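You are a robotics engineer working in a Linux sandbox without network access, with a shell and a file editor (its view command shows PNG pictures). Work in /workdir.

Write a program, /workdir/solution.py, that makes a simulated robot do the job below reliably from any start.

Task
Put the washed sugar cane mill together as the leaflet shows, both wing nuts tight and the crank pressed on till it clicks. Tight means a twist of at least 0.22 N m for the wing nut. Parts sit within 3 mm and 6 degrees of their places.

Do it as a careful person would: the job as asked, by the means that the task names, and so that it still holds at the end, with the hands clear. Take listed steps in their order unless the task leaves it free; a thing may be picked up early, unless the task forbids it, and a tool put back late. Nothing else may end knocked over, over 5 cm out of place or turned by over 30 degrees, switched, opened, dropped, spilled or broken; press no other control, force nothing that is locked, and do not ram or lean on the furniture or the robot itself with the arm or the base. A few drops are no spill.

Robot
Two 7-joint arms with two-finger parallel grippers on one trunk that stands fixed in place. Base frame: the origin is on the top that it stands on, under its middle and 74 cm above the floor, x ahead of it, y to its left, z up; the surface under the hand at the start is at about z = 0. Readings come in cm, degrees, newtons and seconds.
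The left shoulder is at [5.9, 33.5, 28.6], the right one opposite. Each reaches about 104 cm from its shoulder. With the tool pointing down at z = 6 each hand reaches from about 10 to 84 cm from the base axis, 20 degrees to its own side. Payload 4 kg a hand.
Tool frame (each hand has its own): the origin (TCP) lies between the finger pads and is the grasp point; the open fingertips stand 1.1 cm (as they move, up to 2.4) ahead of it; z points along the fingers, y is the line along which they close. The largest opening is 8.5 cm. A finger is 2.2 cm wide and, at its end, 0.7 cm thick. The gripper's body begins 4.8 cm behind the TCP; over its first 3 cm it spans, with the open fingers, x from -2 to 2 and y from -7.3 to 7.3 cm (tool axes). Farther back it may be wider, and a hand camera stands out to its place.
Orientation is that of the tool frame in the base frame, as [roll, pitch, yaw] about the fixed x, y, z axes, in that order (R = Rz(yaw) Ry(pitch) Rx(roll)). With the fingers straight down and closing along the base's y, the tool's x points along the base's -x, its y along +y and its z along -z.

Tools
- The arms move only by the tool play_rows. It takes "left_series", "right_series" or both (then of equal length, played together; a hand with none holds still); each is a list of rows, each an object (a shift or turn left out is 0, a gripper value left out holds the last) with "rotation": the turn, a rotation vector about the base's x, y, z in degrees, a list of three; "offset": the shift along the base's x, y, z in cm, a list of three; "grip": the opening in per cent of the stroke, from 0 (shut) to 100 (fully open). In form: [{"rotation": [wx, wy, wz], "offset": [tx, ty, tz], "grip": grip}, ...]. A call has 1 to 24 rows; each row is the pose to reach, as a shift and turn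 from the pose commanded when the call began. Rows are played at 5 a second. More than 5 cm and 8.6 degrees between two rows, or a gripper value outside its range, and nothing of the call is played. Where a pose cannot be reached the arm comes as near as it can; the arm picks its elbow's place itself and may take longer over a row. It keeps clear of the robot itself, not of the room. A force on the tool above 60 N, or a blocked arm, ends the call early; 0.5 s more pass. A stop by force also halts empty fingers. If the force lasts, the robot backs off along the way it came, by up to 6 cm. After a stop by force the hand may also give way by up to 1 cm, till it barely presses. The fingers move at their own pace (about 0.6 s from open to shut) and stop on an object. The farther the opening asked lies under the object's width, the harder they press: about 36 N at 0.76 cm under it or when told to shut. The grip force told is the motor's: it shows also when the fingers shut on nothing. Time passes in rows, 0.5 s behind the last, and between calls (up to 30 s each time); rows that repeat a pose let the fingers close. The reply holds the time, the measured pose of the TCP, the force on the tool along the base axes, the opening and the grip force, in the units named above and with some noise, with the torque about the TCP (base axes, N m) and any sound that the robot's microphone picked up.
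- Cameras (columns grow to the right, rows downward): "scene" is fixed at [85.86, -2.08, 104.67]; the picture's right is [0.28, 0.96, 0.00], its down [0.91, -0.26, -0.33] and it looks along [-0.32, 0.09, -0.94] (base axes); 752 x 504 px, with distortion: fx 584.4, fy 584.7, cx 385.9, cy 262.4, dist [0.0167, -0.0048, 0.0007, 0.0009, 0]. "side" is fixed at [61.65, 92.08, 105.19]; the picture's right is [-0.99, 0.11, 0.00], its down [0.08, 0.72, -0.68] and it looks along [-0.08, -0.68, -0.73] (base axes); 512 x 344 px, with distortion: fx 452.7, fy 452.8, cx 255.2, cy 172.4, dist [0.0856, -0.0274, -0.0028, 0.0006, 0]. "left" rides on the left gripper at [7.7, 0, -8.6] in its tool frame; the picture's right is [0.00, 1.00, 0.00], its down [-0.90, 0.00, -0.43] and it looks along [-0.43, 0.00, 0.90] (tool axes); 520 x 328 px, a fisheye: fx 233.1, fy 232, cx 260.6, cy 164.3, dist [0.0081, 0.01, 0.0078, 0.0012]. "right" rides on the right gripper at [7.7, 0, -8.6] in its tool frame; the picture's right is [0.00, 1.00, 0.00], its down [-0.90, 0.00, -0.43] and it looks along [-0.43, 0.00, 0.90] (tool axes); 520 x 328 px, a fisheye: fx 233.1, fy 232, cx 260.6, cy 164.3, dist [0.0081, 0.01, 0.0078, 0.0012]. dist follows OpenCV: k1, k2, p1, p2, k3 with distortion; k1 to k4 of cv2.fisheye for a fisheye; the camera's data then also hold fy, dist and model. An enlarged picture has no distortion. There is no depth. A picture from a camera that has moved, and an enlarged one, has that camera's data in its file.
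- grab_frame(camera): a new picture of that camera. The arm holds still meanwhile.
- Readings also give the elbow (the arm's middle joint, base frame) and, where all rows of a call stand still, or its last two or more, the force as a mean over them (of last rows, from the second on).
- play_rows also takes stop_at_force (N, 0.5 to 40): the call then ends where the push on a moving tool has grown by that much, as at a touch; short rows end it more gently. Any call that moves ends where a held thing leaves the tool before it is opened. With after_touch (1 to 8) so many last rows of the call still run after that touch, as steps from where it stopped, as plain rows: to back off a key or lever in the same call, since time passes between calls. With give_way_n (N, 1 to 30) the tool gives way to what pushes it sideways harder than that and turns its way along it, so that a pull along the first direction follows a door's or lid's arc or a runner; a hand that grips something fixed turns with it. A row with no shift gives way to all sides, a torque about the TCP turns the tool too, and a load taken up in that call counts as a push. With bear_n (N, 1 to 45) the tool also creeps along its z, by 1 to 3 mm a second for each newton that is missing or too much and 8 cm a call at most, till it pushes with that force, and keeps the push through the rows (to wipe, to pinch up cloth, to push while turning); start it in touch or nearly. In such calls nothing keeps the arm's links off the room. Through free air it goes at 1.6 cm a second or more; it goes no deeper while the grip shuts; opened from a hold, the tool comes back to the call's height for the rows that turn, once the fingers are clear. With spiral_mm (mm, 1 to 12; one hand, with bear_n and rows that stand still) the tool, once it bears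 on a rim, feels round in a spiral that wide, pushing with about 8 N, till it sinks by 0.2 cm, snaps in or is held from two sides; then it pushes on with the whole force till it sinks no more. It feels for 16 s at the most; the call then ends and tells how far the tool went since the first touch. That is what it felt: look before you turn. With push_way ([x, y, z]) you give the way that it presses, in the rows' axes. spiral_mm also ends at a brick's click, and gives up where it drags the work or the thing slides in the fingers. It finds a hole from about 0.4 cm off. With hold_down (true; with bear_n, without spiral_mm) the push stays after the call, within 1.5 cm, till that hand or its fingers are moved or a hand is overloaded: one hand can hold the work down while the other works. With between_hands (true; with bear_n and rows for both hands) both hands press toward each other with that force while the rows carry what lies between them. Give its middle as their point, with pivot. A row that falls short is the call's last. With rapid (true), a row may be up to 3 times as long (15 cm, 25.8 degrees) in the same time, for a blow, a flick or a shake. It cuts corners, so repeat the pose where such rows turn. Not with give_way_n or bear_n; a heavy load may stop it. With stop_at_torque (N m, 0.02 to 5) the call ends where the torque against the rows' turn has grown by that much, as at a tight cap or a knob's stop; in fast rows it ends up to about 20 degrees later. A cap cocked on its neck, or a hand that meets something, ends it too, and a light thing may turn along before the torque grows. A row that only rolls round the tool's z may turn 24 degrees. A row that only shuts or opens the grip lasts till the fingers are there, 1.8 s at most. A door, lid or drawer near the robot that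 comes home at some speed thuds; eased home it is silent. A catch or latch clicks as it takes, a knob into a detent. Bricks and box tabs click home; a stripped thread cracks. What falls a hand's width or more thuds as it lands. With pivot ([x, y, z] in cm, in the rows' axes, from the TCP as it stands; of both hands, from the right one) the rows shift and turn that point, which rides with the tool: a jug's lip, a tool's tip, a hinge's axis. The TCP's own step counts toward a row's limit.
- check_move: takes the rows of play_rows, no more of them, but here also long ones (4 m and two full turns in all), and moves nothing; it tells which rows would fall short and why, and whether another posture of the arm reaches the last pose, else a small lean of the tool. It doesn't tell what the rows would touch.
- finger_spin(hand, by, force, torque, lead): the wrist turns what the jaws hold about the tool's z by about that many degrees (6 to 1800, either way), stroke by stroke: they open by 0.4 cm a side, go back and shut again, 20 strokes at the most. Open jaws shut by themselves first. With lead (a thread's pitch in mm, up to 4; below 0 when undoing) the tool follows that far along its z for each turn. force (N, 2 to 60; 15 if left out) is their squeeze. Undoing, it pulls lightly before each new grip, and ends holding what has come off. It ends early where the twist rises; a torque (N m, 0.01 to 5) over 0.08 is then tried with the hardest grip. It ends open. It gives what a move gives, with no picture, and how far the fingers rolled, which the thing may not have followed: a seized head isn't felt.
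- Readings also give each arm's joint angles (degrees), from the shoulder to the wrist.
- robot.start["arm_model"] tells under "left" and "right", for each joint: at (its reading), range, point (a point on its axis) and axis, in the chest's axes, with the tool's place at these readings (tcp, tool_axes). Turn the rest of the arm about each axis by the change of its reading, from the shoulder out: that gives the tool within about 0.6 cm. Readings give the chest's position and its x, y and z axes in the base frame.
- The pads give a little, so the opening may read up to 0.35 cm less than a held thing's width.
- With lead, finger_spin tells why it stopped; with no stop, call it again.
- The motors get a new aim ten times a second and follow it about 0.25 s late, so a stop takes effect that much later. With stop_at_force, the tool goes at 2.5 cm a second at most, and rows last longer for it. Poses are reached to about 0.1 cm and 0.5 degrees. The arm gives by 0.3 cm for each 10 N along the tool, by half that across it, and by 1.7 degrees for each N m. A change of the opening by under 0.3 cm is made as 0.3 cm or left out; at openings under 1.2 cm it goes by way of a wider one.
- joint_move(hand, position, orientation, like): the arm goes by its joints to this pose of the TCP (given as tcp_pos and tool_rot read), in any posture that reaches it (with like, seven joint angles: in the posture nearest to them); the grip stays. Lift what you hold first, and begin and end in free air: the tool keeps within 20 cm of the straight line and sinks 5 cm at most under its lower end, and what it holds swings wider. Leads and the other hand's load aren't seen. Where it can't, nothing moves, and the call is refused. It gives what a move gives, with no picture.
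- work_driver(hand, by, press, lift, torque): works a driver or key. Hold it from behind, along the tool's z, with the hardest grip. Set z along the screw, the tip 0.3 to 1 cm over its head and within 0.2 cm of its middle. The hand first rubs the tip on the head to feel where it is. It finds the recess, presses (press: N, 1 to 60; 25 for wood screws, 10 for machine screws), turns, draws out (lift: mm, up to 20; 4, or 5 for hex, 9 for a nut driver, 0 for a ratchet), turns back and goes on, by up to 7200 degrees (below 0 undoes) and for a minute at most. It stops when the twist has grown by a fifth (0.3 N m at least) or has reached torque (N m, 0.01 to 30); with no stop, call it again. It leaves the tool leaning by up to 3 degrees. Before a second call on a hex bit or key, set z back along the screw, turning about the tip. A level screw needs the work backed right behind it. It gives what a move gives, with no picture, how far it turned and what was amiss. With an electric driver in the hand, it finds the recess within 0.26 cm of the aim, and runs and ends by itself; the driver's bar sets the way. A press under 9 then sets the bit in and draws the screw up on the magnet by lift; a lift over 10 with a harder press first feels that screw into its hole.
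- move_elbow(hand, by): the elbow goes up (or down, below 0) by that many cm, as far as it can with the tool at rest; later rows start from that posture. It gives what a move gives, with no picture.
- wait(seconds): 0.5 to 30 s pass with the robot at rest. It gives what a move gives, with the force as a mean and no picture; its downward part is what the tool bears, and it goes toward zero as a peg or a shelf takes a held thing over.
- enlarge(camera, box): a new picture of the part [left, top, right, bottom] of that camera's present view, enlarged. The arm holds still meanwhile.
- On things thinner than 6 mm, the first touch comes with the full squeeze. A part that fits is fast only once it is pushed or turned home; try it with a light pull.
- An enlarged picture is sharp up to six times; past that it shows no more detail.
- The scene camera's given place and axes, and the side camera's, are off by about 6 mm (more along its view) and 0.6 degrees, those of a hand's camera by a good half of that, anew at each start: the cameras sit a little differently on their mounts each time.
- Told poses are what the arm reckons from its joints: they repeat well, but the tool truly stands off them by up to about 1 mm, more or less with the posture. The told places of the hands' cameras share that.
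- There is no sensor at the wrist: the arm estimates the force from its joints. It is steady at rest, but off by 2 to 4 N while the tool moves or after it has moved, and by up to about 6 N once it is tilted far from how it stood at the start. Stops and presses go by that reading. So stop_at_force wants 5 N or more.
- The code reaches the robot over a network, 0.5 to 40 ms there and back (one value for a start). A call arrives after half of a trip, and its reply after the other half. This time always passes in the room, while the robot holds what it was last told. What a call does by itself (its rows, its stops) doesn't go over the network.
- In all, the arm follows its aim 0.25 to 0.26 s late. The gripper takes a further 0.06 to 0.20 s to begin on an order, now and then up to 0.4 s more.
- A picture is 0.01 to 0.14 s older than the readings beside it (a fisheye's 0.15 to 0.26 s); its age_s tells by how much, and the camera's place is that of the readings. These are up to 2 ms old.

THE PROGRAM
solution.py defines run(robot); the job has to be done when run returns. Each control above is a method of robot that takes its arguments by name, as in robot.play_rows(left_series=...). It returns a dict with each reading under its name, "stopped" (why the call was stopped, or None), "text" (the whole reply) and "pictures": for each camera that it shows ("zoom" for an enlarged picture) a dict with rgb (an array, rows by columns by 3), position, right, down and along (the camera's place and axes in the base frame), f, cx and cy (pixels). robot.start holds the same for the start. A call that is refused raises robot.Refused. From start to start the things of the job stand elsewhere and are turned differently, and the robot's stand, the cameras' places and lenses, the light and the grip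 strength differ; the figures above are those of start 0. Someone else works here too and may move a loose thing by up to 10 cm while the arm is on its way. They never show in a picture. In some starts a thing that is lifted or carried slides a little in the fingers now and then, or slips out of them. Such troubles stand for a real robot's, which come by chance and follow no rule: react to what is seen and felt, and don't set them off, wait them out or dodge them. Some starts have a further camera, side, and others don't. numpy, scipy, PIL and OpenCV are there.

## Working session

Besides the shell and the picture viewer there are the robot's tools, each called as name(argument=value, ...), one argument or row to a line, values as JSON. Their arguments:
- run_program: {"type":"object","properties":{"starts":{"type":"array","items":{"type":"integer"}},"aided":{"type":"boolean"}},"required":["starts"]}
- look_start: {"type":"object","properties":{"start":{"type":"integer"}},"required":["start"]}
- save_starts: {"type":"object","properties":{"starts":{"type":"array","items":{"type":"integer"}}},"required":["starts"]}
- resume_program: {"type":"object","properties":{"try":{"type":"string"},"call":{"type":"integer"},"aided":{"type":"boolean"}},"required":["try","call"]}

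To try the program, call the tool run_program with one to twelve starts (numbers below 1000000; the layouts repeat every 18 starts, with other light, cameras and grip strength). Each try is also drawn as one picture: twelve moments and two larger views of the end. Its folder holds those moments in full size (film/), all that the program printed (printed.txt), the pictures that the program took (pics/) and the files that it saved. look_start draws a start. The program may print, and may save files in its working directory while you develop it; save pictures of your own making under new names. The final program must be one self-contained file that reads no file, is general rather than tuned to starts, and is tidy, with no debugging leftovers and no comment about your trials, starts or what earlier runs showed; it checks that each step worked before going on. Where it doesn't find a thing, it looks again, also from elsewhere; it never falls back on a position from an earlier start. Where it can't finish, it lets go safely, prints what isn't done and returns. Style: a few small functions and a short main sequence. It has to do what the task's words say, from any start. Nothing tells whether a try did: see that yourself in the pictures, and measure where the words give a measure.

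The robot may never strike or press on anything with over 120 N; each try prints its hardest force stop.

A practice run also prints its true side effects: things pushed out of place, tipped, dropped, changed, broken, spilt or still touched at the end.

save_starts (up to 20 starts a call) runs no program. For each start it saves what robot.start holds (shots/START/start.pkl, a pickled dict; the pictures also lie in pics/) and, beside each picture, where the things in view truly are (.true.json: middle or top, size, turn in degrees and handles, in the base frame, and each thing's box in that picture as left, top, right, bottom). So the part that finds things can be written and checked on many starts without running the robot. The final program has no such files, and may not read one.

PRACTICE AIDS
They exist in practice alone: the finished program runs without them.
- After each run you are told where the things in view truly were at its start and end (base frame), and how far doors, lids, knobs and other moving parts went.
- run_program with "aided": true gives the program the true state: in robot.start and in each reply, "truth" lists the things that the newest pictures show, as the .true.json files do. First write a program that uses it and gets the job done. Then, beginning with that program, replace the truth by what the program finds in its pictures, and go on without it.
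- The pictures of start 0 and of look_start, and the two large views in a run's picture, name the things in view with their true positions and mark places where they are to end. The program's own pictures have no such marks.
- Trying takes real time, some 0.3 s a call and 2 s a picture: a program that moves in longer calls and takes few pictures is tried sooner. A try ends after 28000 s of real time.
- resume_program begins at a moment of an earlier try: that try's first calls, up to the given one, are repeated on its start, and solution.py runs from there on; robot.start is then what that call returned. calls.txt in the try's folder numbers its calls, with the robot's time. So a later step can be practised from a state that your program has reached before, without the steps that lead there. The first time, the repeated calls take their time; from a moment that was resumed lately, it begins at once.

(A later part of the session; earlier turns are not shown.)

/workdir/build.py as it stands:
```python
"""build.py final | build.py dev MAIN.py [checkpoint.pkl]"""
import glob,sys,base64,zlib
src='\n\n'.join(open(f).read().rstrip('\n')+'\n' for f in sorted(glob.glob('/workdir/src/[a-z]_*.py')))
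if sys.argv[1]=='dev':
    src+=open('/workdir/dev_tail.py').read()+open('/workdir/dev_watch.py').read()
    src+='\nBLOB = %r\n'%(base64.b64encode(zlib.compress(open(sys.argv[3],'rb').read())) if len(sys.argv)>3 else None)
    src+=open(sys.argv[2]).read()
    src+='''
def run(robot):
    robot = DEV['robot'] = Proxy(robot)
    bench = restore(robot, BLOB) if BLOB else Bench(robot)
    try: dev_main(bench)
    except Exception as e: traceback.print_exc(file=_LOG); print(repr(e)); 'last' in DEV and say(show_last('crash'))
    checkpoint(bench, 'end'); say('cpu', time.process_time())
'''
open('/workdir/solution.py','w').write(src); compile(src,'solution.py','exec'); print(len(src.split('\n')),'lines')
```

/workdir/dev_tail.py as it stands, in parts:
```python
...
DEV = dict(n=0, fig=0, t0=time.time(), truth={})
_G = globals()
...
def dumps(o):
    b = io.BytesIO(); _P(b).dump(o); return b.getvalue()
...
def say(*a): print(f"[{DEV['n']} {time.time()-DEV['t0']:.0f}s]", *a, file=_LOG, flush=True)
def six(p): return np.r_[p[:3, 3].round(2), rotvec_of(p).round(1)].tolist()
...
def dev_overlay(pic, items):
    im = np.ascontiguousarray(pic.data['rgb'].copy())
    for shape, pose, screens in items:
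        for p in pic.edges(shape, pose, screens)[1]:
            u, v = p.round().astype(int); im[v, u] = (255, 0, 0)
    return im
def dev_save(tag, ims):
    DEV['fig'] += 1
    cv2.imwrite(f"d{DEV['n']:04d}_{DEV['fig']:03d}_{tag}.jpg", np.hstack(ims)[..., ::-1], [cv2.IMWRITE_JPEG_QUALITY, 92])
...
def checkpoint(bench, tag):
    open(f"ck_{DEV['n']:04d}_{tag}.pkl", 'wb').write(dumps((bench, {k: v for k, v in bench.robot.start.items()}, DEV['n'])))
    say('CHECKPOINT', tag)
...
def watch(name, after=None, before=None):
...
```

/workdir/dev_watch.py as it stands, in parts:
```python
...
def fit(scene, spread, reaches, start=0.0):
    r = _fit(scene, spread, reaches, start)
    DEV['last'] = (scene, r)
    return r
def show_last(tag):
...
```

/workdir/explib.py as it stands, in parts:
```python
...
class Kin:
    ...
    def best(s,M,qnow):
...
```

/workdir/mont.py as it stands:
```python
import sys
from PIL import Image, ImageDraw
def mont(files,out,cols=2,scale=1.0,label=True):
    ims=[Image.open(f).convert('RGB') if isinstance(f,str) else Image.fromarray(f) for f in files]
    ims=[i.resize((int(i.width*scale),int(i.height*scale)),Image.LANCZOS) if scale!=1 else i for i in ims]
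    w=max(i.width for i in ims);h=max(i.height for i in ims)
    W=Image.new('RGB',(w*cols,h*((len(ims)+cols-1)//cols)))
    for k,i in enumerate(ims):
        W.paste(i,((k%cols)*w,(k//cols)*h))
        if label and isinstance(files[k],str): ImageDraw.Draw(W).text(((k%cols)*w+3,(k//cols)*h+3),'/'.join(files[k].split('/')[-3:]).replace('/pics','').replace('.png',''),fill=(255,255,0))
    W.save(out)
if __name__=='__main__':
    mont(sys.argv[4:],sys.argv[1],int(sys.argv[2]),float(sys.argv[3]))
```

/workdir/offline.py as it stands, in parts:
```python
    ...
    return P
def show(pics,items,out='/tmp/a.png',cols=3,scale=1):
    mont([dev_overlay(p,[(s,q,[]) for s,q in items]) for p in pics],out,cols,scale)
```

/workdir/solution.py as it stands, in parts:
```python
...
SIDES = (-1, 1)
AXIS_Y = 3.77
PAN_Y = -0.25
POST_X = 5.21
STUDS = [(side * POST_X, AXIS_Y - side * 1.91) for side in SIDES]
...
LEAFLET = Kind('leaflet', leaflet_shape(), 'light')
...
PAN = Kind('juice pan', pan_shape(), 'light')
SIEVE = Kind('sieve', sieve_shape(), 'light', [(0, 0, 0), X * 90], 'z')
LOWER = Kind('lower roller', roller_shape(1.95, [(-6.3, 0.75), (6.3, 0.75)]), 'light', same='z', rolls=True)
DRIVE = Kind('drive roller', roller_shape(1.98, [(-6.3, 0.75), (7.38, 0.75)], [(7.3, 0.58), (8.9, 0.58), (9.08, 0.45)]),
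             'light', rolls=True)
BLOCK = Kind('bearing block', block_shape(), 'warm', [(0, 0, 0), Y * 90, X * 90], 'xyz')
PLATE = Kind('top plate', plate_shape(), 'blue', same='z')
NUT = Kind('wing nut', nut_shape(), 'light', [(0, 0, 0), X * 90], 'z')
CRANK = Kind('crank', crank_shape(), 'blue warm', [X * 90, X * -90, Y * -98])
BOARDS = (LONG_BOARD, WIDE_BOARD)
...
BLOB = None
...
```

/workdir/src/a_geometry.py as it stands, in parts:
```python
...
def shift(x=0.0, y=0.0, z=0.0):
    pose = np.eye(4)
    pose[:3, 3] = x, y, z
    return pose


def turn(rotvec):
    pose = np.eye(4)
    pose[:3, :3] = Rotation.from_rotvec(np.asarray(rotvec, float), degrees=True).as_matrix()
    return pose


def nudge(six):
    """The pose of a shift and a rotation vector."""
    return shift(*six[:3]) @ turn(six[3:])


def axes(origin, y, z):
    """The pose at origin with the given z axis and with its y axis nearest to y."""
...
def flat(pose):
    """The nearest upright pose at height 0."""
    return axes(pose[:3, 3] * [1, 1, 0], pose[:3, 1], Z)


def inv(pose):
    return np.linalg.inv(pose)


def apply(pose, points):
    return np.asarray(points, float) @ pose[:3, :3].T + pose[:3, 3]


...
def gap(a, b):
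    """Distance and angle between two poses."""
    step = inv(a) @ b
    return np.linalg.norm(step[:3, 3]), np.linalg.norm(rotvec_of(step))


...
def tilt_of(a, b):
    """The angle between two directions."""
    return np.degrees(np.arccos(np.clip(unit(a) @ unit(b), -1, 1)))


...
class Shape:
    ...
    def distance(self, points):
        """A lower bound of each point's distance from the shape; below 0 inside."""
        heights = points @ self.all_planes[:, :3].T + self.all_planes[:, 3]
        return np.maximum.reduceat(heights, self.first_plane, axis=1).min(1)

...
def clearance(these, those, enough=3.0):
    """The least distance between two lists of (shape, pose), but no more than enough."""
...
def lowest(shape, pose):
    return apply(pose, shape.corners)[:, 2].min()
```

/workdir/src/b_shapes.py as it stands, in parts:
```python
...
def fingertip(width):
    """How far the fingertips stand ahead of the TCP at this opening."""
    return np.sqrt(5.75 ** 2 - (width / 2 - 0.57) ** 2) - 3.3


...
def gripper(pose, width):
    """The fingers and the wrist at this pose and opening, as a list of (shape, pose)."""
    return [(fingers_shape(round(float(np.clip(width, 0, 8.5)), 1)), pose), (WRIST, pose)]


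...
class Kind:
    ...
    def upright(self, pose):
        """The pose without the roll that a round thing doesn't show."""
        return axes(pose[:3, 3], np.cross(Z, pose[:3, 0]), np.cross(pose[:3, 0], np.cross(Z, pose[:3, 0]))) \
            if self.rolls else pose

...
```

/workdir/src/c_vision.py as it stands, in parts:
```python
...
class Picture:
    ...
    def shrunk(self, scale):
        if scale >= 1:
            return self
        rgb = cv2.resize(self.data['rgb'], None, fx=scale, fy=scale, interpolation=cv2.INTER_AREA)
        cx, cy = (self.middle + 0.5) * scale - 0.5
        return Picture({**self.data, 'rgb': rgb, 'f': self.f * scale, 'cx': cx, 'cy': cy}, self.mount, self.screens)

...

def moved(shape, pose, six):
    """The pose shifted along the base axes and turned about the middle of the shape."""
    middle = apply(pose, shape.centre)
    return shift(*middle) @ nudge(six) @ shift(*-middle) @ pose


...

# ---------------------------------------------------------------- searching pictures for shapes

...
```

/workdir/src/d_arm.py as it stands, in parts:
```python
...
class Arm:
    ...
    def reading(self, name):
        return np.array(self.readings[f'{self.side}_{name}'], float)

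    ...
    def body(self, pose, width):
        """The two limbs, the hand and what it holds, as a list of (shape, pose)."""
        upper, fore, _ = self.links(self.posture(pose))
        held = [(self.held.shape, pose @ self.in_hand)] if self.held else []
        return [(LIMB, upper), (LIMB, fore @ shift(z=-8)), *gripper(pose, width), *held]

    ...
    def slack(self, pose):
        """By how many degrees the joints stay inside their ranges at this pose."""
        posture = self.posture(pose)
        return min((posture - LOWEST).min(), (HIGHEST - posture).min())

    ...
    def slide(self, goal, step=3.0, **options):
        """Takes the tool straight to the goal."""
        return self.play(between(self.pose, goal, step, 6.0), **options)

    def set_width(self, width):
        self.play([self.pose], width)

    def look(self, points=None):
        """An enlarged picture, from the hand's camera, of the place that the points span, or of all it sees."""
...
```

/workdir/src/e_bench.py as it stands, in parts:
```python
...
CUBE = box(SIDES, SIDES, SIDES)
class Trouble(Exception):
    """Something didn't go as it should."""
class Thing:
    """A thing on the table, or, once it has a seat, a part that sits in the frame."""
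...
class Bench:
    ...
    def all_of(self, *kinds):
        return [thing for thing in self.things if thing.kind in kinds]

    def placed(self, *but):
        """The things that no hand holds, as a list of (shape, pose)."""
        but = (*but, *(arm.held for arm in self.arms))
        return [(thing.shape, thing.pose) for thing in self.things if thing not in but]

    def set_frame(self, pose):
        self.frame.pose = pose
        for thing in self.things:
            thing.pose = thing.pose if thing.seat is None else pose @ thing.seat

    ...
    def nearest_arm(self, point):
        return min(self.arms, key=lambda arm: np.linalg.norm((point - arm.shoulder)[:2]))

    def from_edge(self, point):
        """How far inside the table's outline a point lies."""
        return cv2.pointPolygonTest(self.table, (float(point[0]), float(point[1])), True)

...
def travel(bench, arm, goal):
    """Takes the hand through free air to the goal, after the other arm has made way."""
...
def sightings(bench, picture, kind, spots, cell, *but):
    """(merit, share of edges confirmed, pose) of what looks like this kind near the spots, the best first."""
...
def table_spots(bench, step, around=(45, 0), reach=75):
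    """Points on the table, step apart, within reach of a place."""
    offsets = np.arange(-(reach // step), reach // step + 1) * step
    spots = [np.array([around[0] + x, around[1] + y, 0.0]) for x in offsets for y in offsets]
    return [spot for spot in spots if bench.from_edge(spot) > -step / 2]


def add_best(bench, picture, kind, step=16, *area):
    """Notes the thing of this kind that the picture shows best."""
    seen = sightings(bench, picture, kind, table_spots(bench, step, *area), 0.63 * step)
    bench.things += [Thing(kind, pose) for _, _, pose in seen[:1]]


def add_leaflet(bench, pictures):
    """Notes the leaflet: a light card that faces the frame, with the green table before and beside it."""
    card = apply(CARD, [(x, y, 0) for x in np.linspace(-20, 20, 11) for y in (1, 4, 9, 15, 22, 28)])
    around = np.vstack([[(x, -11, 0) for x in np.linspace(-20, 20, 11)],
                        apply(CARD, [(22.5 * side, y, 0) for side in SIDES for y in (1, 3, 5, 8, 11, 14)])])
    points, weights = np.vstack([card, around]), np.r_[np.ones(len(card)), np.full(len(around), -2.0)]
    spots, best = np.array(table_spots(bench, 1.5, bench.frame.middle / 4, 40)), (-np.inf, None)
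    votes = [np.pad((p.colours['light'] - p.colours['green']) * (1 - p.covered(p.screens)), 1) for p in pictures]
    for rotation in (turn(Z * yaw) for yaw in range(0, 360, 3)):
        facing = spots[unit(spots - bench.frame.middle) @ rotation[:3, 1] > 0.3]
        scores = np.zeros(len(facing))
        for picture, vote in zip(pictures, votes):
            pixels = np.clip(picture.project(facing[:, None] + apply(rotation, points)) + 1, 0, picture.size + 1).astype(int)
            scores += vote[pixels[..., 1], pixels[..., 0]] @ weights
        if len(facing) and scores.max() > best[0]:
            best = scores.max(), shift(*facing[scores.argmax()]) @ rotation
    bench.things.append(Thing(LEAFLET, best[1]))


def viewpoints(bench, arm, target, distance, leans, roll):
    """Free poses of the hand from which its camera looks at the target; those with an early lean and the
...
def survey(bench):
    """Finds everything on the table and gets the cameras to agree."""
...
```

```bash
cd /workdir && python3 - <<'E'
p='src/e_bench.py'; s=open(p).read()
s=s.replace("    bench.things.append(Thing(LEAFLET, best[1]))","    bench.things.append(Thing(LEAFLET, refine(pictures[-1:], LEAFLET.shape, best[1], [1, 1, 0.01, 0.01, 0.01, 3], [], 2.5)[0]))")
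s=s.replace('''def add_best(bench, picture, kind, step=16, *area):
    """Notes the thing of this kind that the picture shows best."""
    seen = sightings(bench, picture, kind, table_spots(bench, step, *area), 0.63 * step)
''','''def add_best(bench, picture, kind):
    """Notes the thing of this kind that the picture shows best."""
    seen = sightings(bench, picture, kind, table_spots(bench, 16), 10)
''')
open(p,'w').write(s)
p='src/c_vision.py'; s=open(p).read()
a=s.index("def moved"); b=s.index("# ---------------------------------------------------------------- searching")
s=s[:a]+'''def moved(shape, pose, six, along=np.eye(4)):
    """The pose shifted along the axes of along, and turned about the middle of the shape."""
    pivot = axes(apply(pose, shape.centre), along[:3, 1], along[:3, 2])
    return pivot @ nudge(six) @ inv(pivot) @ pose


def refine(pictures, shape, pose, spread, screens, doubt, along=np.eye(4)):
    """The pose, within about doubt cm of the given one, at which the shape best fits the pictures.

    Also returns the share of its edges that the worst of the pictures confirms.
    """
    middle, start = apply(pose, shape.centre), np.zeros(6)
    finest = min(picture.grain(middle) for picture in pictures)
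    for grain in (*[doubt / k for k in (4, 10, 25) if doubt / k > 1.4 * finest], finest):
        small = [picture.shrunk(picture.grain(middle) / grain) for picture in pictures]
        start, shares = fit(lambda six: [(p, p.pose, shape, moved(shape, pose, six, along), screens) for p in small],
                            spread, (5, 4, 3, 2), start)
    return moved(shape, pose, start, along), min(shares)


'''+s[b:]
open(p,'w').write(s)
E
cat > src/f_handling.py <<'E'
# ---------------------------------------------------------------- ways to hold the parts

STAND_OFF = 4.5


class Grip:
    """The tool's pose in a part's own axes, the part's width there, and whether it can be fitted so."""

    def __init__(self, pose, width, final, cost):
        self.pose, self.width, self.final, self.cost = pose, width, final, cost
        self.opening = min(8.4, width + 1.5)


def grips(point, closing, approach, width, bite, leans=(0,), final=False, cost=0):
    """Grips whose fingertips reach by bite past a point; they lean about the line of closing."""
    return [Grip(axes(point, side * closing, apply(turn(closing * lean), approach)) @ shift(z=bite - fingertip(width)),
                 width, final, cost + abs(lean)) for lean in leans for side in SIDES]


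LEANS = (0, 12, -12, 25, -25)
GRIPS = {
    PAN: grips((0, -7.45, 2.2), Y, -Z, 0.1, 1.15, (0,), True) + grips((0, -7.45, 2.2), Y, -Z, 0.1, 0.9, LEANS[1:], True, 10)
    + [grip for point, closing in (((0, 7.45, 2.2), Y), ((0, -7.45, 2.2), Y), ((4.05, 0, 2.2), X), ((-4.05, 0, 2.2), X))
       for grip in grips(point, closing, -Z, 0.1, 1.2, LEANS)],
    SIEVE: grips((0, 0, 4.2), Y, -Z, 0.3, 1.4, LEANS, True),
    LOWER: grips((0, 0, 0), Y, -Z, 3.9, 0.9, LEANS, True),
    DRIVE: grips((0.3, 0, 0), Y, -Z, 3.95, 0.9, LEANS, True),
    BLOCK: grips((0, 0, 1.6), X, -Z, 1.8, 1.25, (0,), True) + grips((0, 0, 1.6), X, -Z, 1.8, 1.5, LEANS),
    PLATE: grips((0, 0, 0.5), Y, -Z, 5.6, 0.8, LEANS, True),
    NUT: grips((0, 0, 2.2), Y, -Z, 0.35, 0.85, (0,), True),
    CRANK: [],
}


def variants(kind, pose):
    """The poses in which a thing of this kind looks the same."""
    rolls = (0, 12, -12, 25, -25) if kind.rolls else (0,)
    return [kind.upright(pose) @ same @ turn(X * roll) for same in kind.same for roll in rolls]


def awkwardness(bench, arm, thing, pose, grip):
    """What it costs the arm to hold the thing at this pose with this grip; inf if it can't."""
    tool = pose @ grip.pose
    back, lean = tool @ shift(z=-STAND_OFF), tilt_of(tool[:3, 2], -Z)
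    if lean > 72 or min(arm.slack(tool), arm.slack(back), arm.slack(shift(z=5) @ tool)) < 3:
        return np.inf
    floors, others = [(board.shape, board.pose) for board in bench.all_of(*BOARDS)], bench.placed(thing, *bench.all_of(*BOARDS))
    hands = [gripper(tool, grip.width), gripper(tool, grip.opening), gripper(back, grip.opening)]
    if min(min(clearance(hand, floors, 0.2), *(lowest(*piece) for piece in hand)) for hand in hands[:2]) < 0.05:
        return np.inf
    room = min(clearance(hand + arm.body(tool, 0)[:2], others + bench.fixtures[:1], 1.5) for hand in hands)
    posture = arm.posture(tool)
    strain = max(0, 25 - arm.slack(tool)) + 0.05 * abs(posture[5]) + 0.1 * abs(posture[3])
    return np.inf if room < 0.1 else grip.cost + 0.5 * lean + strain + 15 / room


def ways(bench, arm, thing, pose, among):
    """For each of these grips that is possible, its least cost and the thing's pose that gives it."""
    costs = {grip: min(((awkwardness(bench, arm, thing, variant, grip), variant) for variant in variants(thing.kind, pose)),
                       key=lambda pair: pair[0]) for grip in among}
    return {grip: pair for grip, pair in costs.items() if pair[0] < np.inf}


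def best_carry(first, second):
    """(cost, grip, pose at the start, pose at the end) of the cheapest grip that two sets of ways share."""
    return min(((first[grip][0] + second[grip][0], grip, first[grip][1], second[grip][1]) for grip in first if grip in second),
               key=lambda carry: carry[0], default=None)


def free_spots(bench, arm, thing):
    """Bare places on the table where the arm works easily, the best first."""
    def merit(spot):
        room = min([bench.from_edge(spot)] + [shape.distance(apply(inv(pose), [spot + 0.5 * Z]))[0]
                                              for shape, pose in bench.placed(thing) + bench.fixtures])
        reach = np.linalg.norm((spot - arm.shoulder)[:2])
        return 6 * min(room - thing.shape.radius, 8) - abs(reach - 48) - 0.3 * np.linalg.norm(spot - thing.middle) \
            if room > thing.shape.radius + 1.5 else -np.inf
    merits = sorted(((merit(spot), spot) for spot in table_spots(bench, 3)), key=lambda pair: -pair[0])
    spots = []
    for value, spot in merits:
        if value > -np.inf and len(spots) < 3 and all(np.linalg.norm(spot - other) > 8 for other in spots):
            spots.append(spot)
    return spots


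def plan(bench, arm, thing, goal):
    """(grip, pose at the start, pose at the end, whether that is the goal) of the next carry towards the goal."""
    kind = thing.kind
    takes = ways(bench, arm, thing, thing.pose, GRIPS[kind])
    fits = ways(bench, arm, thing, goal, [grip for grip in GRIPS[kind] if grip.final])
    direct = best_carry(takes, fits)
    if direct:
        return *direct[1:], True
    stopovers = []
    for spot in free_spots(bench, arm, thing):
        for rest, yaw in itertools.product(kind.rests, range(0, 360, 30)):
            pose = shift(*spot) @ turn(Z * yaw) @ rest
            carry = best_carry(takes, ways(bench, arm, thing, pose, takes))
            if carry:
                onward = best_carry(ways(bench, arm, thing, pose, fits), fits)
                stopovers.append((carry[0] + (onward[0] if onward else 1000), *carry[1:]))
        if stopovers and min(stopover[0] for stopover in stopovers) < 1000:
            break
    if not stopovers:
        raise Trouble(f'the {arm.side} hand has no grip for the {kind.name}')
    return *min(stopovers, key=lambda stopover: stopover[0])[1:], False


# ---------------------------------------------------------------- looking at a part, taking it and setting it down

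def around(points, margin):
    return (points[:, None] + margin * CUBE).reshape(-1, 3)


def view(bench, arm, target, distance):
    """Brings the hand's camera over the target."""
    roll = np.clip(arm.posture(arm.pose)[5], -60, 60)
    pose = next(viewpoints(bench, arm, target, distance, (25, 10, -5, 40, 55), roll), None)
    if pose is None:
        raise Trouble(f'the {arm.side} hand cannot look there')
    arm.set_width(8.5)
    travel(bench, arm, pose)


def inspect(bench, arm, thing, spot):
    """Looks closely for the thing at a spot. Returns the picture if it is there."""
    view(bench, arm, spot, 19 + 0.8 * thing.shape.radius)
    picture = arm.look(spot + (thing.shape.radius + 2) * CUBE * [1, 1, 0])
    seen = sightings(bench, picture, thing.kind, [spot * [1, 1, 0]], 3, thing)
    if seen and seen[0][0] > 1.5:
        thing.pose = seen[0][2]
        return picture
    return None


def locate(bench, thing):
    """Finds a loose thing exactly. Returns the arm that looks at it and the picture."""
    arm = bench.nearest_arm(thing.middle)
    picture = inspect(bench, arm, thing, thing.middle)
    if picture is None:
        seen = sightings(bench, arm.look(), thing.kind, table_spots(bench, 7, thing.middle, 14), 4.5, thing)
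        picture = seen and inspect(bench, arm, thing, thing.kind.middle(seen[0][2]))
    if not picture:
        raise Trouble(f'the {thing.kind.name} is not to be seen')
    return arm, picture


def take(bench, arm, thing, grip, first):
    """Picks the thing up; first is a picture of it from elsewhere."""
    arm.set_width(grip.opening)
    travel(bench, arm, thing.pose @ grip.pose @ shift(z=-STAND_OFF))
    picture = arm.look(around(thing.corners, 0.7))
    spread = [0.3, 0.3, 0.3, 4, 4, 4]
    pose, share = refine([first, picture], thing.shape, thing.pose, spread, bench.placed(thing), 0.6)
    if share < 0.25:
        raise Trouble(f'the {thing.kind.name} has moved')
    thing.pose = keep_roll(thing.kind, pose, thing.pose)
    tool = thing.pose @ grip.pose
    arm.slide(tool @ shift(z=-STAND_OFF))
    arm.slide(tool, stop_at_force=7)
    if gap(arm.pose, tool)[0] > 0.35:
        arm.slide(tool @ shift(z=-STAND_OFF))
        raise Trouble(f'something is in the way of the hand at the {thing.kind.name}')
    arm.set_width(0)
    if not -0.45 < arm.width - grip.width < 0.25:
        arm.set_width(grip.opening)
        arm.slide(tool @ shift(z=-STAND_OFF))
        raise Trouble(f'the {thing.kind.name} is not between the fingers')
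    arm.held, arm.in_hand = thing, inv(grip.pose)
    see_held(bench, arm, arm.look(around(thing.corners, 0.5)), 0.05)
    arm.slide(shift(z=3) @ arm.pose, 1.0)


def keep_roll(kind, pose, before):
    """The pose of a round thing with the roll that it had before."""
    return axes(pose[:3, 3], np.cross(before[:3, 2], pose[:3, 0]), np.cross(pose[:3, 0], np.cross(before[:3, 2], pose[:3, 0]))) \
        if kind.rolls else pose


def see_held(bench, arm, picture, slip):
    """Corrects where the held thing sits in the fingers, along which it may have slid by about slip cm."""
    thing, tool = arm.held, arm.pose
    spread = [0.3, 0.03, slip, 1.0, 4.0, 1.0]
    pose, share = refine([picture], thing.shape, tool @ arm.in_hand, spread, bench.placed(), 0.6, tool)
    thing.pose = keep_roll(thing.kind, pose, tool @ arm.in_hand)
    arm.in_hand = inv(tool) @ thing.pose
    return share


def bring(arm, pose):
    """The pose of the tool that puts the held thing at this pose."""
    return pose @ inv(arm.in_hand)


def let_go(arm, opening):
    """Opens the fingers and draws them back."""
    arm.held.pose, arm.held = arm.pose @ arm.in_hand, None
    arm.set_width(opening)
    arm.slide(arm.pose @ shift(z=-STAND_OFF), 1.5)


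def set_down(bench, arm, pose, grip):
    """Stands the held thing on the table."""
    above = shift(z=2.0) @ pose
    travel(bench, arm, bring(arm, above))
    see_held(bench, arm, arm.look(around(apply(above, arm.held.shape.corners), 0.7)), 0.15)
    arm.slide(bring(arm, shift(z=0.5) @ pose))
    arm.slide(bring(arm, shift(z=-0.05) @ pose), 0.15, stop_at_force=6)
    let_go(arm, grip.opening)
E
cat > src/g_steps.py <<'E'
# ---------------------------------------------------------------- fitting the parts

SIEVE_IN_PAN = shift(y=-3.5, z=0.1)
SEATS = {PAN: [shift(0, PAN_Y, 1.3)], SIEVE: [shift(0, PAN_Y, 1.3) @ SIEVE_IN_PAN], LOWER: [shift(0, AXIS_Y, 6.27)],
         BLOCK: [shift(side * POST_X, AXIS_Y, 8.36) for side in SIDES], DRIVE: [shift(0, AXIS_Y, 10.45)],
         PLATE: [shift(0, AXIS_Y, 13.0)], NUT: [shift(*stud, 14.0) for stud in STUDS],
         CRANK: [shift(7.4, AXIS_Y, 10.45)]}
# The heights over its seat at which a part is lined up anew; it is let go at the last one.
HEIGHTS = {PAN: (12.5, 1.3, 0), SIEVE: (2.6, 0), LOWER: (8.0, 0), BLOCK: (6.7, 4.45), DRIVE: (3.8, 0), PLATE: (2.7, 0)}


def see_frame(bench, arm, picture):
    """Corrects the frame's pose from a picture of the hand's camera."""
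    frame = bench.frame
    screens = bench.placed(frame) + arm.body(arm.pose, arm.width)[4:]
    pose, share = refine([picture], frame.shape, flat(frame.pose), [0.2, 0.2, 0.05, 0.1, 0.1, 0.4], screens, 0.8)
    bench.set_frame(pose)
    return share


def line_up(bench, arm, seat):
    """Brings the held part to a pose in the frame's axes, by sight of both."""
    thing = arm.held
    for _ in range(3):
        thing.pose = arm.pose @ arm.in_hand
        picture = arm.look(around(np.vstack([thing.corners, thing.corners - 2 * Z]), 2.0))
        see_frame(bench, arm, picture)
        see_held(bench, arm, picture, 0.15)
        goal = bring(arm, bench.frame.pose @ seat)
        miss = gap(arm.pose, goal)
        arm.slide(goal)
        if miss[0] < 0.15 and miss[1] < 1.0:
            return


def lower_in(bench, arm, seat, grip):
    """Lowers the held part into its seat and lets go."""
    thing, heights = arm.held, HEIGHTS[arm.held.kind]
    travel(bench, arm, bring(arm, bench.frame.pose @ shift(z=heights[0] + 1) @ seat))
    for here, there in zip(heights, heights[1:]):
        line_up(bench, arm, shift(z=here) @ seat)
        goal = bring(arm, bench.frame.pose @ shift(z=there - 0.1) @ seat)
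        arm.slide(goal, 0.5, stop_at_force=7)
        if (arm.pose - goal)[2, 3] > 0.4:
            raise Trouble(f'the {thing.kind.name} does not go in')
    let_go(arm, grip.opening)
    thing.seat = seat
    bench.set_frame(bench.frame.pose)


def fit_part(bench, thing, seat):
    for _ in range(4):
        arm, picture = locate(bench, thing)
        goal = bench.frame.pose @ shift(z=HEIGHTS[thing.kind][-1]) @ seat
        grip, thing.pose, end, final = plan(bench, arm, thing, goal)
        take(bench, arm, thing, grip, picture)
        if final:
            return lower_in(bench, arm, seat @ inv(goal) @ end, grip)
        set_down(bench, arm, end, grip)
E
cat >> dev_watch.py <<'E'
def _refined(r, pictures, shape, pose, spread, screens, doubt, along=np.eye(4)):
    caller = sys._getframe(2).f_code.co_name
    if caller in ('sightings', 'calibrate', 'add_leaflet'): return
    name = [v.name for v in _G.values() if isinstance(v, Kind) and v.shape is shape]
    pivot = axes(apply(pose, shape.centre), along[:3, 1], along[:3, 2])
    d = six(inv(pivot) @ r[0] @ inv(pose) @ pivot)
    say('  refine', caller, name, 'moved', d, 'shares', show_last(caller), 'fig', DEV['fig'])
    open(f"f{DEV['fig']:03d}.pkl", 'wb').write(dumps((pictures, shape, pose, spread, screens, doubt, along, r)))
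watch('refine', _refined)
watch('inspect', lambda r, bench, arm, thing, spot: r and dev_save('inspect', [dev_overlay(r, [(thing.shape, thing.pose, [])])]))
watch('plan', lambda r, bench, arm, thing, goal: say('plan', thing.kind.name, arm.side, 'grip', six(r[0].pose), 'final', r[3], 'pick', arm.posture(r[1] @ r[0].pose).round().tolist(), 'put', arm.posture(r[2] @ r[0].pose).round().tolist(), six(r[2])[:3]))
watch('take', lambda r, bench, arm, thing, grip, first: say('taken', thing.kind.name, 'width', arm.width, 'force', arm.reading('gripper_force'), arm.reading('wrist_force').tolist(), 'in hand', six(arm.in_hand @ grip.pose)))
watch('let_go', before=lambda arm, o: say('let go at', six(inv(DEV['bench'].frame.pose) @ arm.pose @ arm.in_hand), 'force', arm.reading('wrist_force').tolist()))
E
sed -i "s/    try: dev_main(bench)/    DEV['bench'] = bench\n    try: dev_main(bench)/" build.py
cat > /tmp/m.py <<'E'
def dev_main(bench):
    if not BLOB: survey(bench); checkpoint(bench,'survey')
    for kind in (PAN,SIEVE,LOWER,BLOCK,DRIVE,PLATE):
        for thing,seat in zip(bench.all_of(kind),SEATS[kind]):
            if thing.seat is None:
                fit_part(bench,thing,seat); checkpoint(bench,kind.name.split()[-1])
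E
python3 build.py dev /tmp/m.py
```

```text
1393 lines
```

run_program(
  starts=[4],
  aided=true,
)

```text
start 4: the program ran to its end; ended at 176 s after 118 calls; force stops 0; side effects: mill sieve is still touched; picture: runs/014_start4/film.png
truly, at the start (base frame, cm): blue mill frame middle [52.2, -6.7, 7.6], turned 102.0 degrees; juice pan middle [50.5, -40.3, 1.9], turned 90.0 degrees; sieve plate middle [58.0, -27.0, 2.9], turned 90.0 degrees; grooved lower roller middle [47.5, 25.5, 2.8], turned 179.0 degrees; fluted drive roller middle [40.0, 26.9, 2.8], turned -180.0 degrees; brass bearing block middle [54.3, -46.8, 1.6], turned 79.0 degrees; brass bearing block middle [52.3, -24.7, 2.4], turned 112.0 degrees; blue top plate middle [38.8, -28.2, 1.6], turned 137.0 degrees; wing nut middle [55.3, 31.5, 1.6], turned -87.0 degrees; wing nut middle [56.9, 41.3, 0.8], turned 154.0 degrees; mill crank middle [59.1, 22.3, 2.1], turned 180.0 degrees; long dark parts board middle [51.0, 26.5, 0.8], turned 90.0 degrees; wide dark parts board middle [50.5, -32.5, 0.9], turned 90.0 degrees; cane mill leaflet middle [19.2, -6.0, 13.3], turned 91.0 degrees
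truly, at the end (base frame, cm): blue mill frame middle [52.2, -6.7, 7.6], turned 102.0 degrees; juice pan middle [52.5, -6.5, 2.5], turned 102.0 degrees; sieve plate middle [55.9, -5.9, 3.9], turned 102.0 degrees; grooved lower roller middle [47.5, 25.5, 2.8], turned 179.0 degrees; fluted drive roller middle [40.0, 26.9, 2.8], turned -180.0 degrees; brass bearing block middle [54.3, -46.8, 1.6], turned 79.0 degrees; brass bearing block middle [52.6, -24.7, 2.4], turned 112.0 degrees; blue top plate middle [39.0, -28.1, 1.6], turned 139.0 degrees; wing nut middle [55.3, 31.5, 1.6], turned -87.0 degrees; wing nut middle [56.9, 41.3, 0.8], turned 154.0 degrees; mill crank middle [59.1, 22.3, 2.1], turned 180.0 degrees; wide dark parts board middle [50.8, -32.5, 0.9], turned 89.0 degrees; long dark parts board middle [51.0, 26.5, 0.8], turned 90.0 degrees; cane mill leaflet middle [19.2, -6.0, 13.3], turned 91.0 degrees
Trouble('the sieve does not go in')
```

```bash
cd /workdir && grep -v "final \[" runs/014_start4/log.txt | cut -c1-250 | tail -n +7
```

```text
[55 55s] sightings long board [(2.75, 0.74), (2.12, 0.67), (1.55, 0.38), (1.38, 0.32), (1.38, 0.42), (1.36, 0.35)] err [0.55, -0.36, 0.0] yaw -90.2/90.0 tilt 0.0/0 (call 52)
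[55 55s] sightings wide board [(2.23, 0.62), (2.21, 0.61), (1.7, 0.41), (1.69, 0.4), (1.22, 0.35), (0.59, 0.08)] err [-0.13, -0.05, -0.5] yaw 89.8/90.0 tilt 0.0/0 (call 52)
[55 56s] sightings top plate [(3.22, 0.94), (3.21, 0.93), (3.16, 0.91), (1.06, 0.39), (0.89, 0.17), (0.69, 0.1)] err [0.11, 0.19, 0.32] yaw 136.4/137.0 tilt 3.5/4 (call 55)
[55 57s] sightings crank [(3.23, 0.92), (3.22, 0.91), (1.28, 0.29), (1.26, 0.3), (1.19, 0.36), (1.06, 0.27)] err [0.16, -0.15, 0.0] yaw 89.9/180.0 tilt 89.7/90 (call 55)
[55 60s] sightings bearing block [(2.69, 0.8), (2.68, 0.84), (1.89, 0.48), (1.79, 0.5), (1.75, 0.48), (1.73, 0.4)] err [-0.06, -0.03, 0.0] yaw 113.0/112.0 tilt 1.1/0 (call 55)
[55 61s] sightings bearing block [(2.71, 0.84), (2.68, 0.84), (1.79, 0.5), (1.76, 0.51), (1.75, 0.48), (1.63, 0.42)] err [-0.19, -0.06, -0.0] yaw 80.4/79.0 tilt 1.1/0 (call 55)
[55 63s] sightings juice pan [(2.12, 0.7), (2.08, 0.65), (2.07, 0.64), (2.07, 0.64), (1.88, 0.56), (1.05, 0.22)] err [-0.16, -0.05, 0.01] yaw 89.6/90.0 tilt 2.2/0 (call 55)
[55 64s] sightings drive roller [(2.38, 0.63), (1.56, 0.4), (1.26, 0.37), (1.2, 0.27), (1.13, 0.32), (0.96, 0.25)] err [0.38, -0.15, -0.01] yaw 89.4/-180.0 tilt 0.3/90 (call 55)
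[55 66s] sightings lower roller [(1.59, 0.43), (1.25, 0.31), (1.2, 0.33), (1.03, 0.67), (0.79, 0.23), (0.71, 0.23)] err [0.71, -0.16, -0.04] yaw 86.1/179.0 tilt 0.1/90 (call 55)
[55 71s] sightings wing nut [(2.93, 0.86), (2.92, 0.87), (2.71, 0.78), (2.44, 0.66), (2.06, 0.54), (2.03, 0.54)] err [0.3, -0.23, -0.04] yaw -88.3/-87.0 tilt 90.0/90 (call 55)
[55 76s] sightings wing nut [(2.71, 0.78), (2.06, 0.54), (2.03, 0.54), (1.64, 0.47), (1.53, 0.49), (1.53, 0.45)] err [0.33, -0.34, -0.05] yaw 153.6/154.0 tilt 90.2/90 (call 55)
[55 77s] sightings sieve [(1.18, 0.63), (0.98, 0.63), (0.74, 0.63), (0.58, 0.63), (0.35, 0.64), (0.33, 0.63)] err [14.22, -3.71, -0.8] yaw -90.2/90.0 tilt 5.2/0 (call 55)
[55 77s] CHECKPOINT survey
[60 87s] sightings juice pan [(2.34, 0.71), (2.31, 0.65), (1.95, 0.48), (1.92, 0.44), (1.8, 0.45), (1.72, 0.43)] err [-0.0, -0.14, 0.04] yaw 90.2/90.0 tilt 0.3/0 (call 60)
[60 87s] plan juice pan right grip [0.0, -7.45, 3.48, 180.0, 0.0, 0.0] final True pick [-8.0, 46.0, 89.0, -0.0, 45.0, -98.0] put [27.0, 55.0, 69.0, -0.0, 57.0, -75.0] [52.43, -6.68, 1.31]
[65 91s]   refine take ['juice pan'] moved [0.03, -0.0, -0.03, -0.3, -0.2, -0.1] shares [0.66, 0.77] fig 5
[70 95s]   refine see_held ['juice pan'] moved [-0.02, 0.01, 0.03, -0.3, -1.6, -0.1] shares [0.62] fig 6
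[71 96s] taken juice pan width 0.28 force 31.6 [-1.0, 0.7, -4.1] in hand [0.06, -0.0, -0.01, -0.3, -1.6, -0.1]
[75 102s]   refine see_frame ['frame'] moved [0.12, -0.01, -0.0, 0.0, 0.0, 0.2] shares [0.79] fig 7
[75 102s]   refine see_held ['juice pan'] moved [-0.12, 0.02, 0.1, -0.9, 0.5, -0.1] shares [0.76] fig 8
[78 104s]   refine see_frame ['frame'] moved [-0.0, -0.02, -0.01, 0.0, 0.0, 0.1] shares [0.75] fig 9
[78 104s]   refine see_held ['juice pan'] moved [-0.0, 0.02, -0.05, -0.1, 0.1, 0.0] shares [0.78] fig 10
[82 109s]   refine see_frame ['frame'] moved [0.04, -0.04, 0.03, 0.0, 0.0, -0.1] shares [0.75] fig 11
[82 109s]   refine see_held ['juice pan'] moved [-0.08, 0.01, 0.04, 0.1, -0.3, -0.3] shares [0.71] fig 12
[84 111s]     play_rows stopped in row 3 (right hand): the force on the tool changed by as much as was asked; the commanded pose now lies on the row's line, as far along as the tool got | stopped in row 3 (right hand): the force on the tool changed b
[84 111s] let go at [-0.08, -0.23, 1.41, 0.0, -0.1, 0.2] force [-2.2, -1.3, -2.4]
[86 112s] CHECKPOINT pan
[91 116s] sightings sieve [] 
[93 117s] sightings sieve [(2.28, 0.83), (1.9, 0.71), (1.55, 0.51), (1.27, 0.53), (1.25, 0.45), (1.2, 0.48)] err [0.0, -0.13, -0.05] yaw 90.0/90.0 tilt 1.3/0 (call 93)
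[98 120s] sightings sieve [(3.0, 0.96), (2.71, 0.88), (1.56, 0.71), (0.89, 0.29), (0.65, 0.21), (0.53, 0.18)] err [0.29, -0.14, 0.02] yaw -90.0/90.0 tilt 7.6/0 (call 98)
[98 121s] plan sieve right grip [0.0, 0.0, 5.23, 180.0, 0.0, 0.0] final True pick [7.0, 41.0, 98.0, -2.0, 34.0, -81.0] put [28.0, 49.0, 78.0, 0.0, 53.0, -74.0] [55.99, -5.97, 1.43]
[103 123s]   refine take ['sieve'] moved [0.07, 0.01, -0.0, 0.4, -0.8, -0.4] shares [0.66, 0.67] fig 14
[108 126s]   refine see_held ['sieve'] moved [0.05, 0.03, -0.0, 1.0, -0.1, 0.3] shares [0.55] fig 15
[109 128s] taken sieve width 0.28 force 30.7 [-1.0, 1.5, -4.1] in hand [0.06, 0.09, -0.0, 1.0, -0.1, 0.3]
[113 132s]   refine see_frame ['frame'] moved [-0.0, -0.04, -0.0, 0.0, 0.0, -0.2] shares [0.67] fig 16
[113 132s]   refine see_held ['sieve'] moved [-0.05, -0.0, 0.03, -1.1, -0.4, -0.2] shares [0.63] fig 17
[116 135s]   refine see_frame ['frame'] moved [-0.02, 0.01, 0.01, -0.0, -0.0, -0.0] shares [0.62] fig 18
[116 135s]   refine see_held ['sieve'] moved [-0.04, 0.01, 0.01, -0.2, -0.4, -0.5] shares [0.74] fig 19
[118 136s]     play_rows stopped in row 6 (right hand): the force on the tool changed by as much as was asked; the commanded pose now lies on the row's line, as far along as the tool got | stopped in row 6 (right hand): the force on the tool changed 
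Traceback (most recent call last):
  File "solution.py", line 1390, in run
    try: dev_main(bench)
         ~~~~~~~~^^^^^^^
  File "solution.py", line 1384, in dev_main
    fit_part(bench,thing,seat); checkpoint(bench,kind.name.split()[-1])
    ~~~~~~~~^^^^^^^^^^^^^^^^^^
  File "solution.py", line 1253, in fit_part
    return lower_in(bench, arm, seat @ inv(goal) @ end, grip)
  File "solution.py", line 1240, in lower_in
    raise Trouble(f'the {thing.kind.name} does not go in')
<run_path>.Trouble: the sieve does not go in
[118 136s] [0.74]
[118 136s] CHECKPOINT end
[118 136s] cpu 34.361529386
```

```bash
cd /workdir && cat > figs.py <<'E'
import sys,glob
from mont import mont
import cv2,numpy as np
run=glob.glob(f'runs/{sys.argv[1]}*')[0]; ims=[]
for n in sys.argv[4:]:
    im=cv2.imread(glob.glob(f'{run}/d*_{int(n):03d}_*.jpg')[0])[...,::-1]
    for k in range(0,im.shape[1],520):
        p=np.ascontiguousarray(im[:520,k:k+520]); cv2.putText(p,n,(4,18),0,.6,(255,255,0),1); ims.append(p)
mont(ims,'/tmp/a.png',int(sys.argv[2]),float(sys.argv[3]))
E
python3 figs.py 014 4 0.95 5 6 7 8 11 12 14 15 18 19
```

```text
(no output)
```

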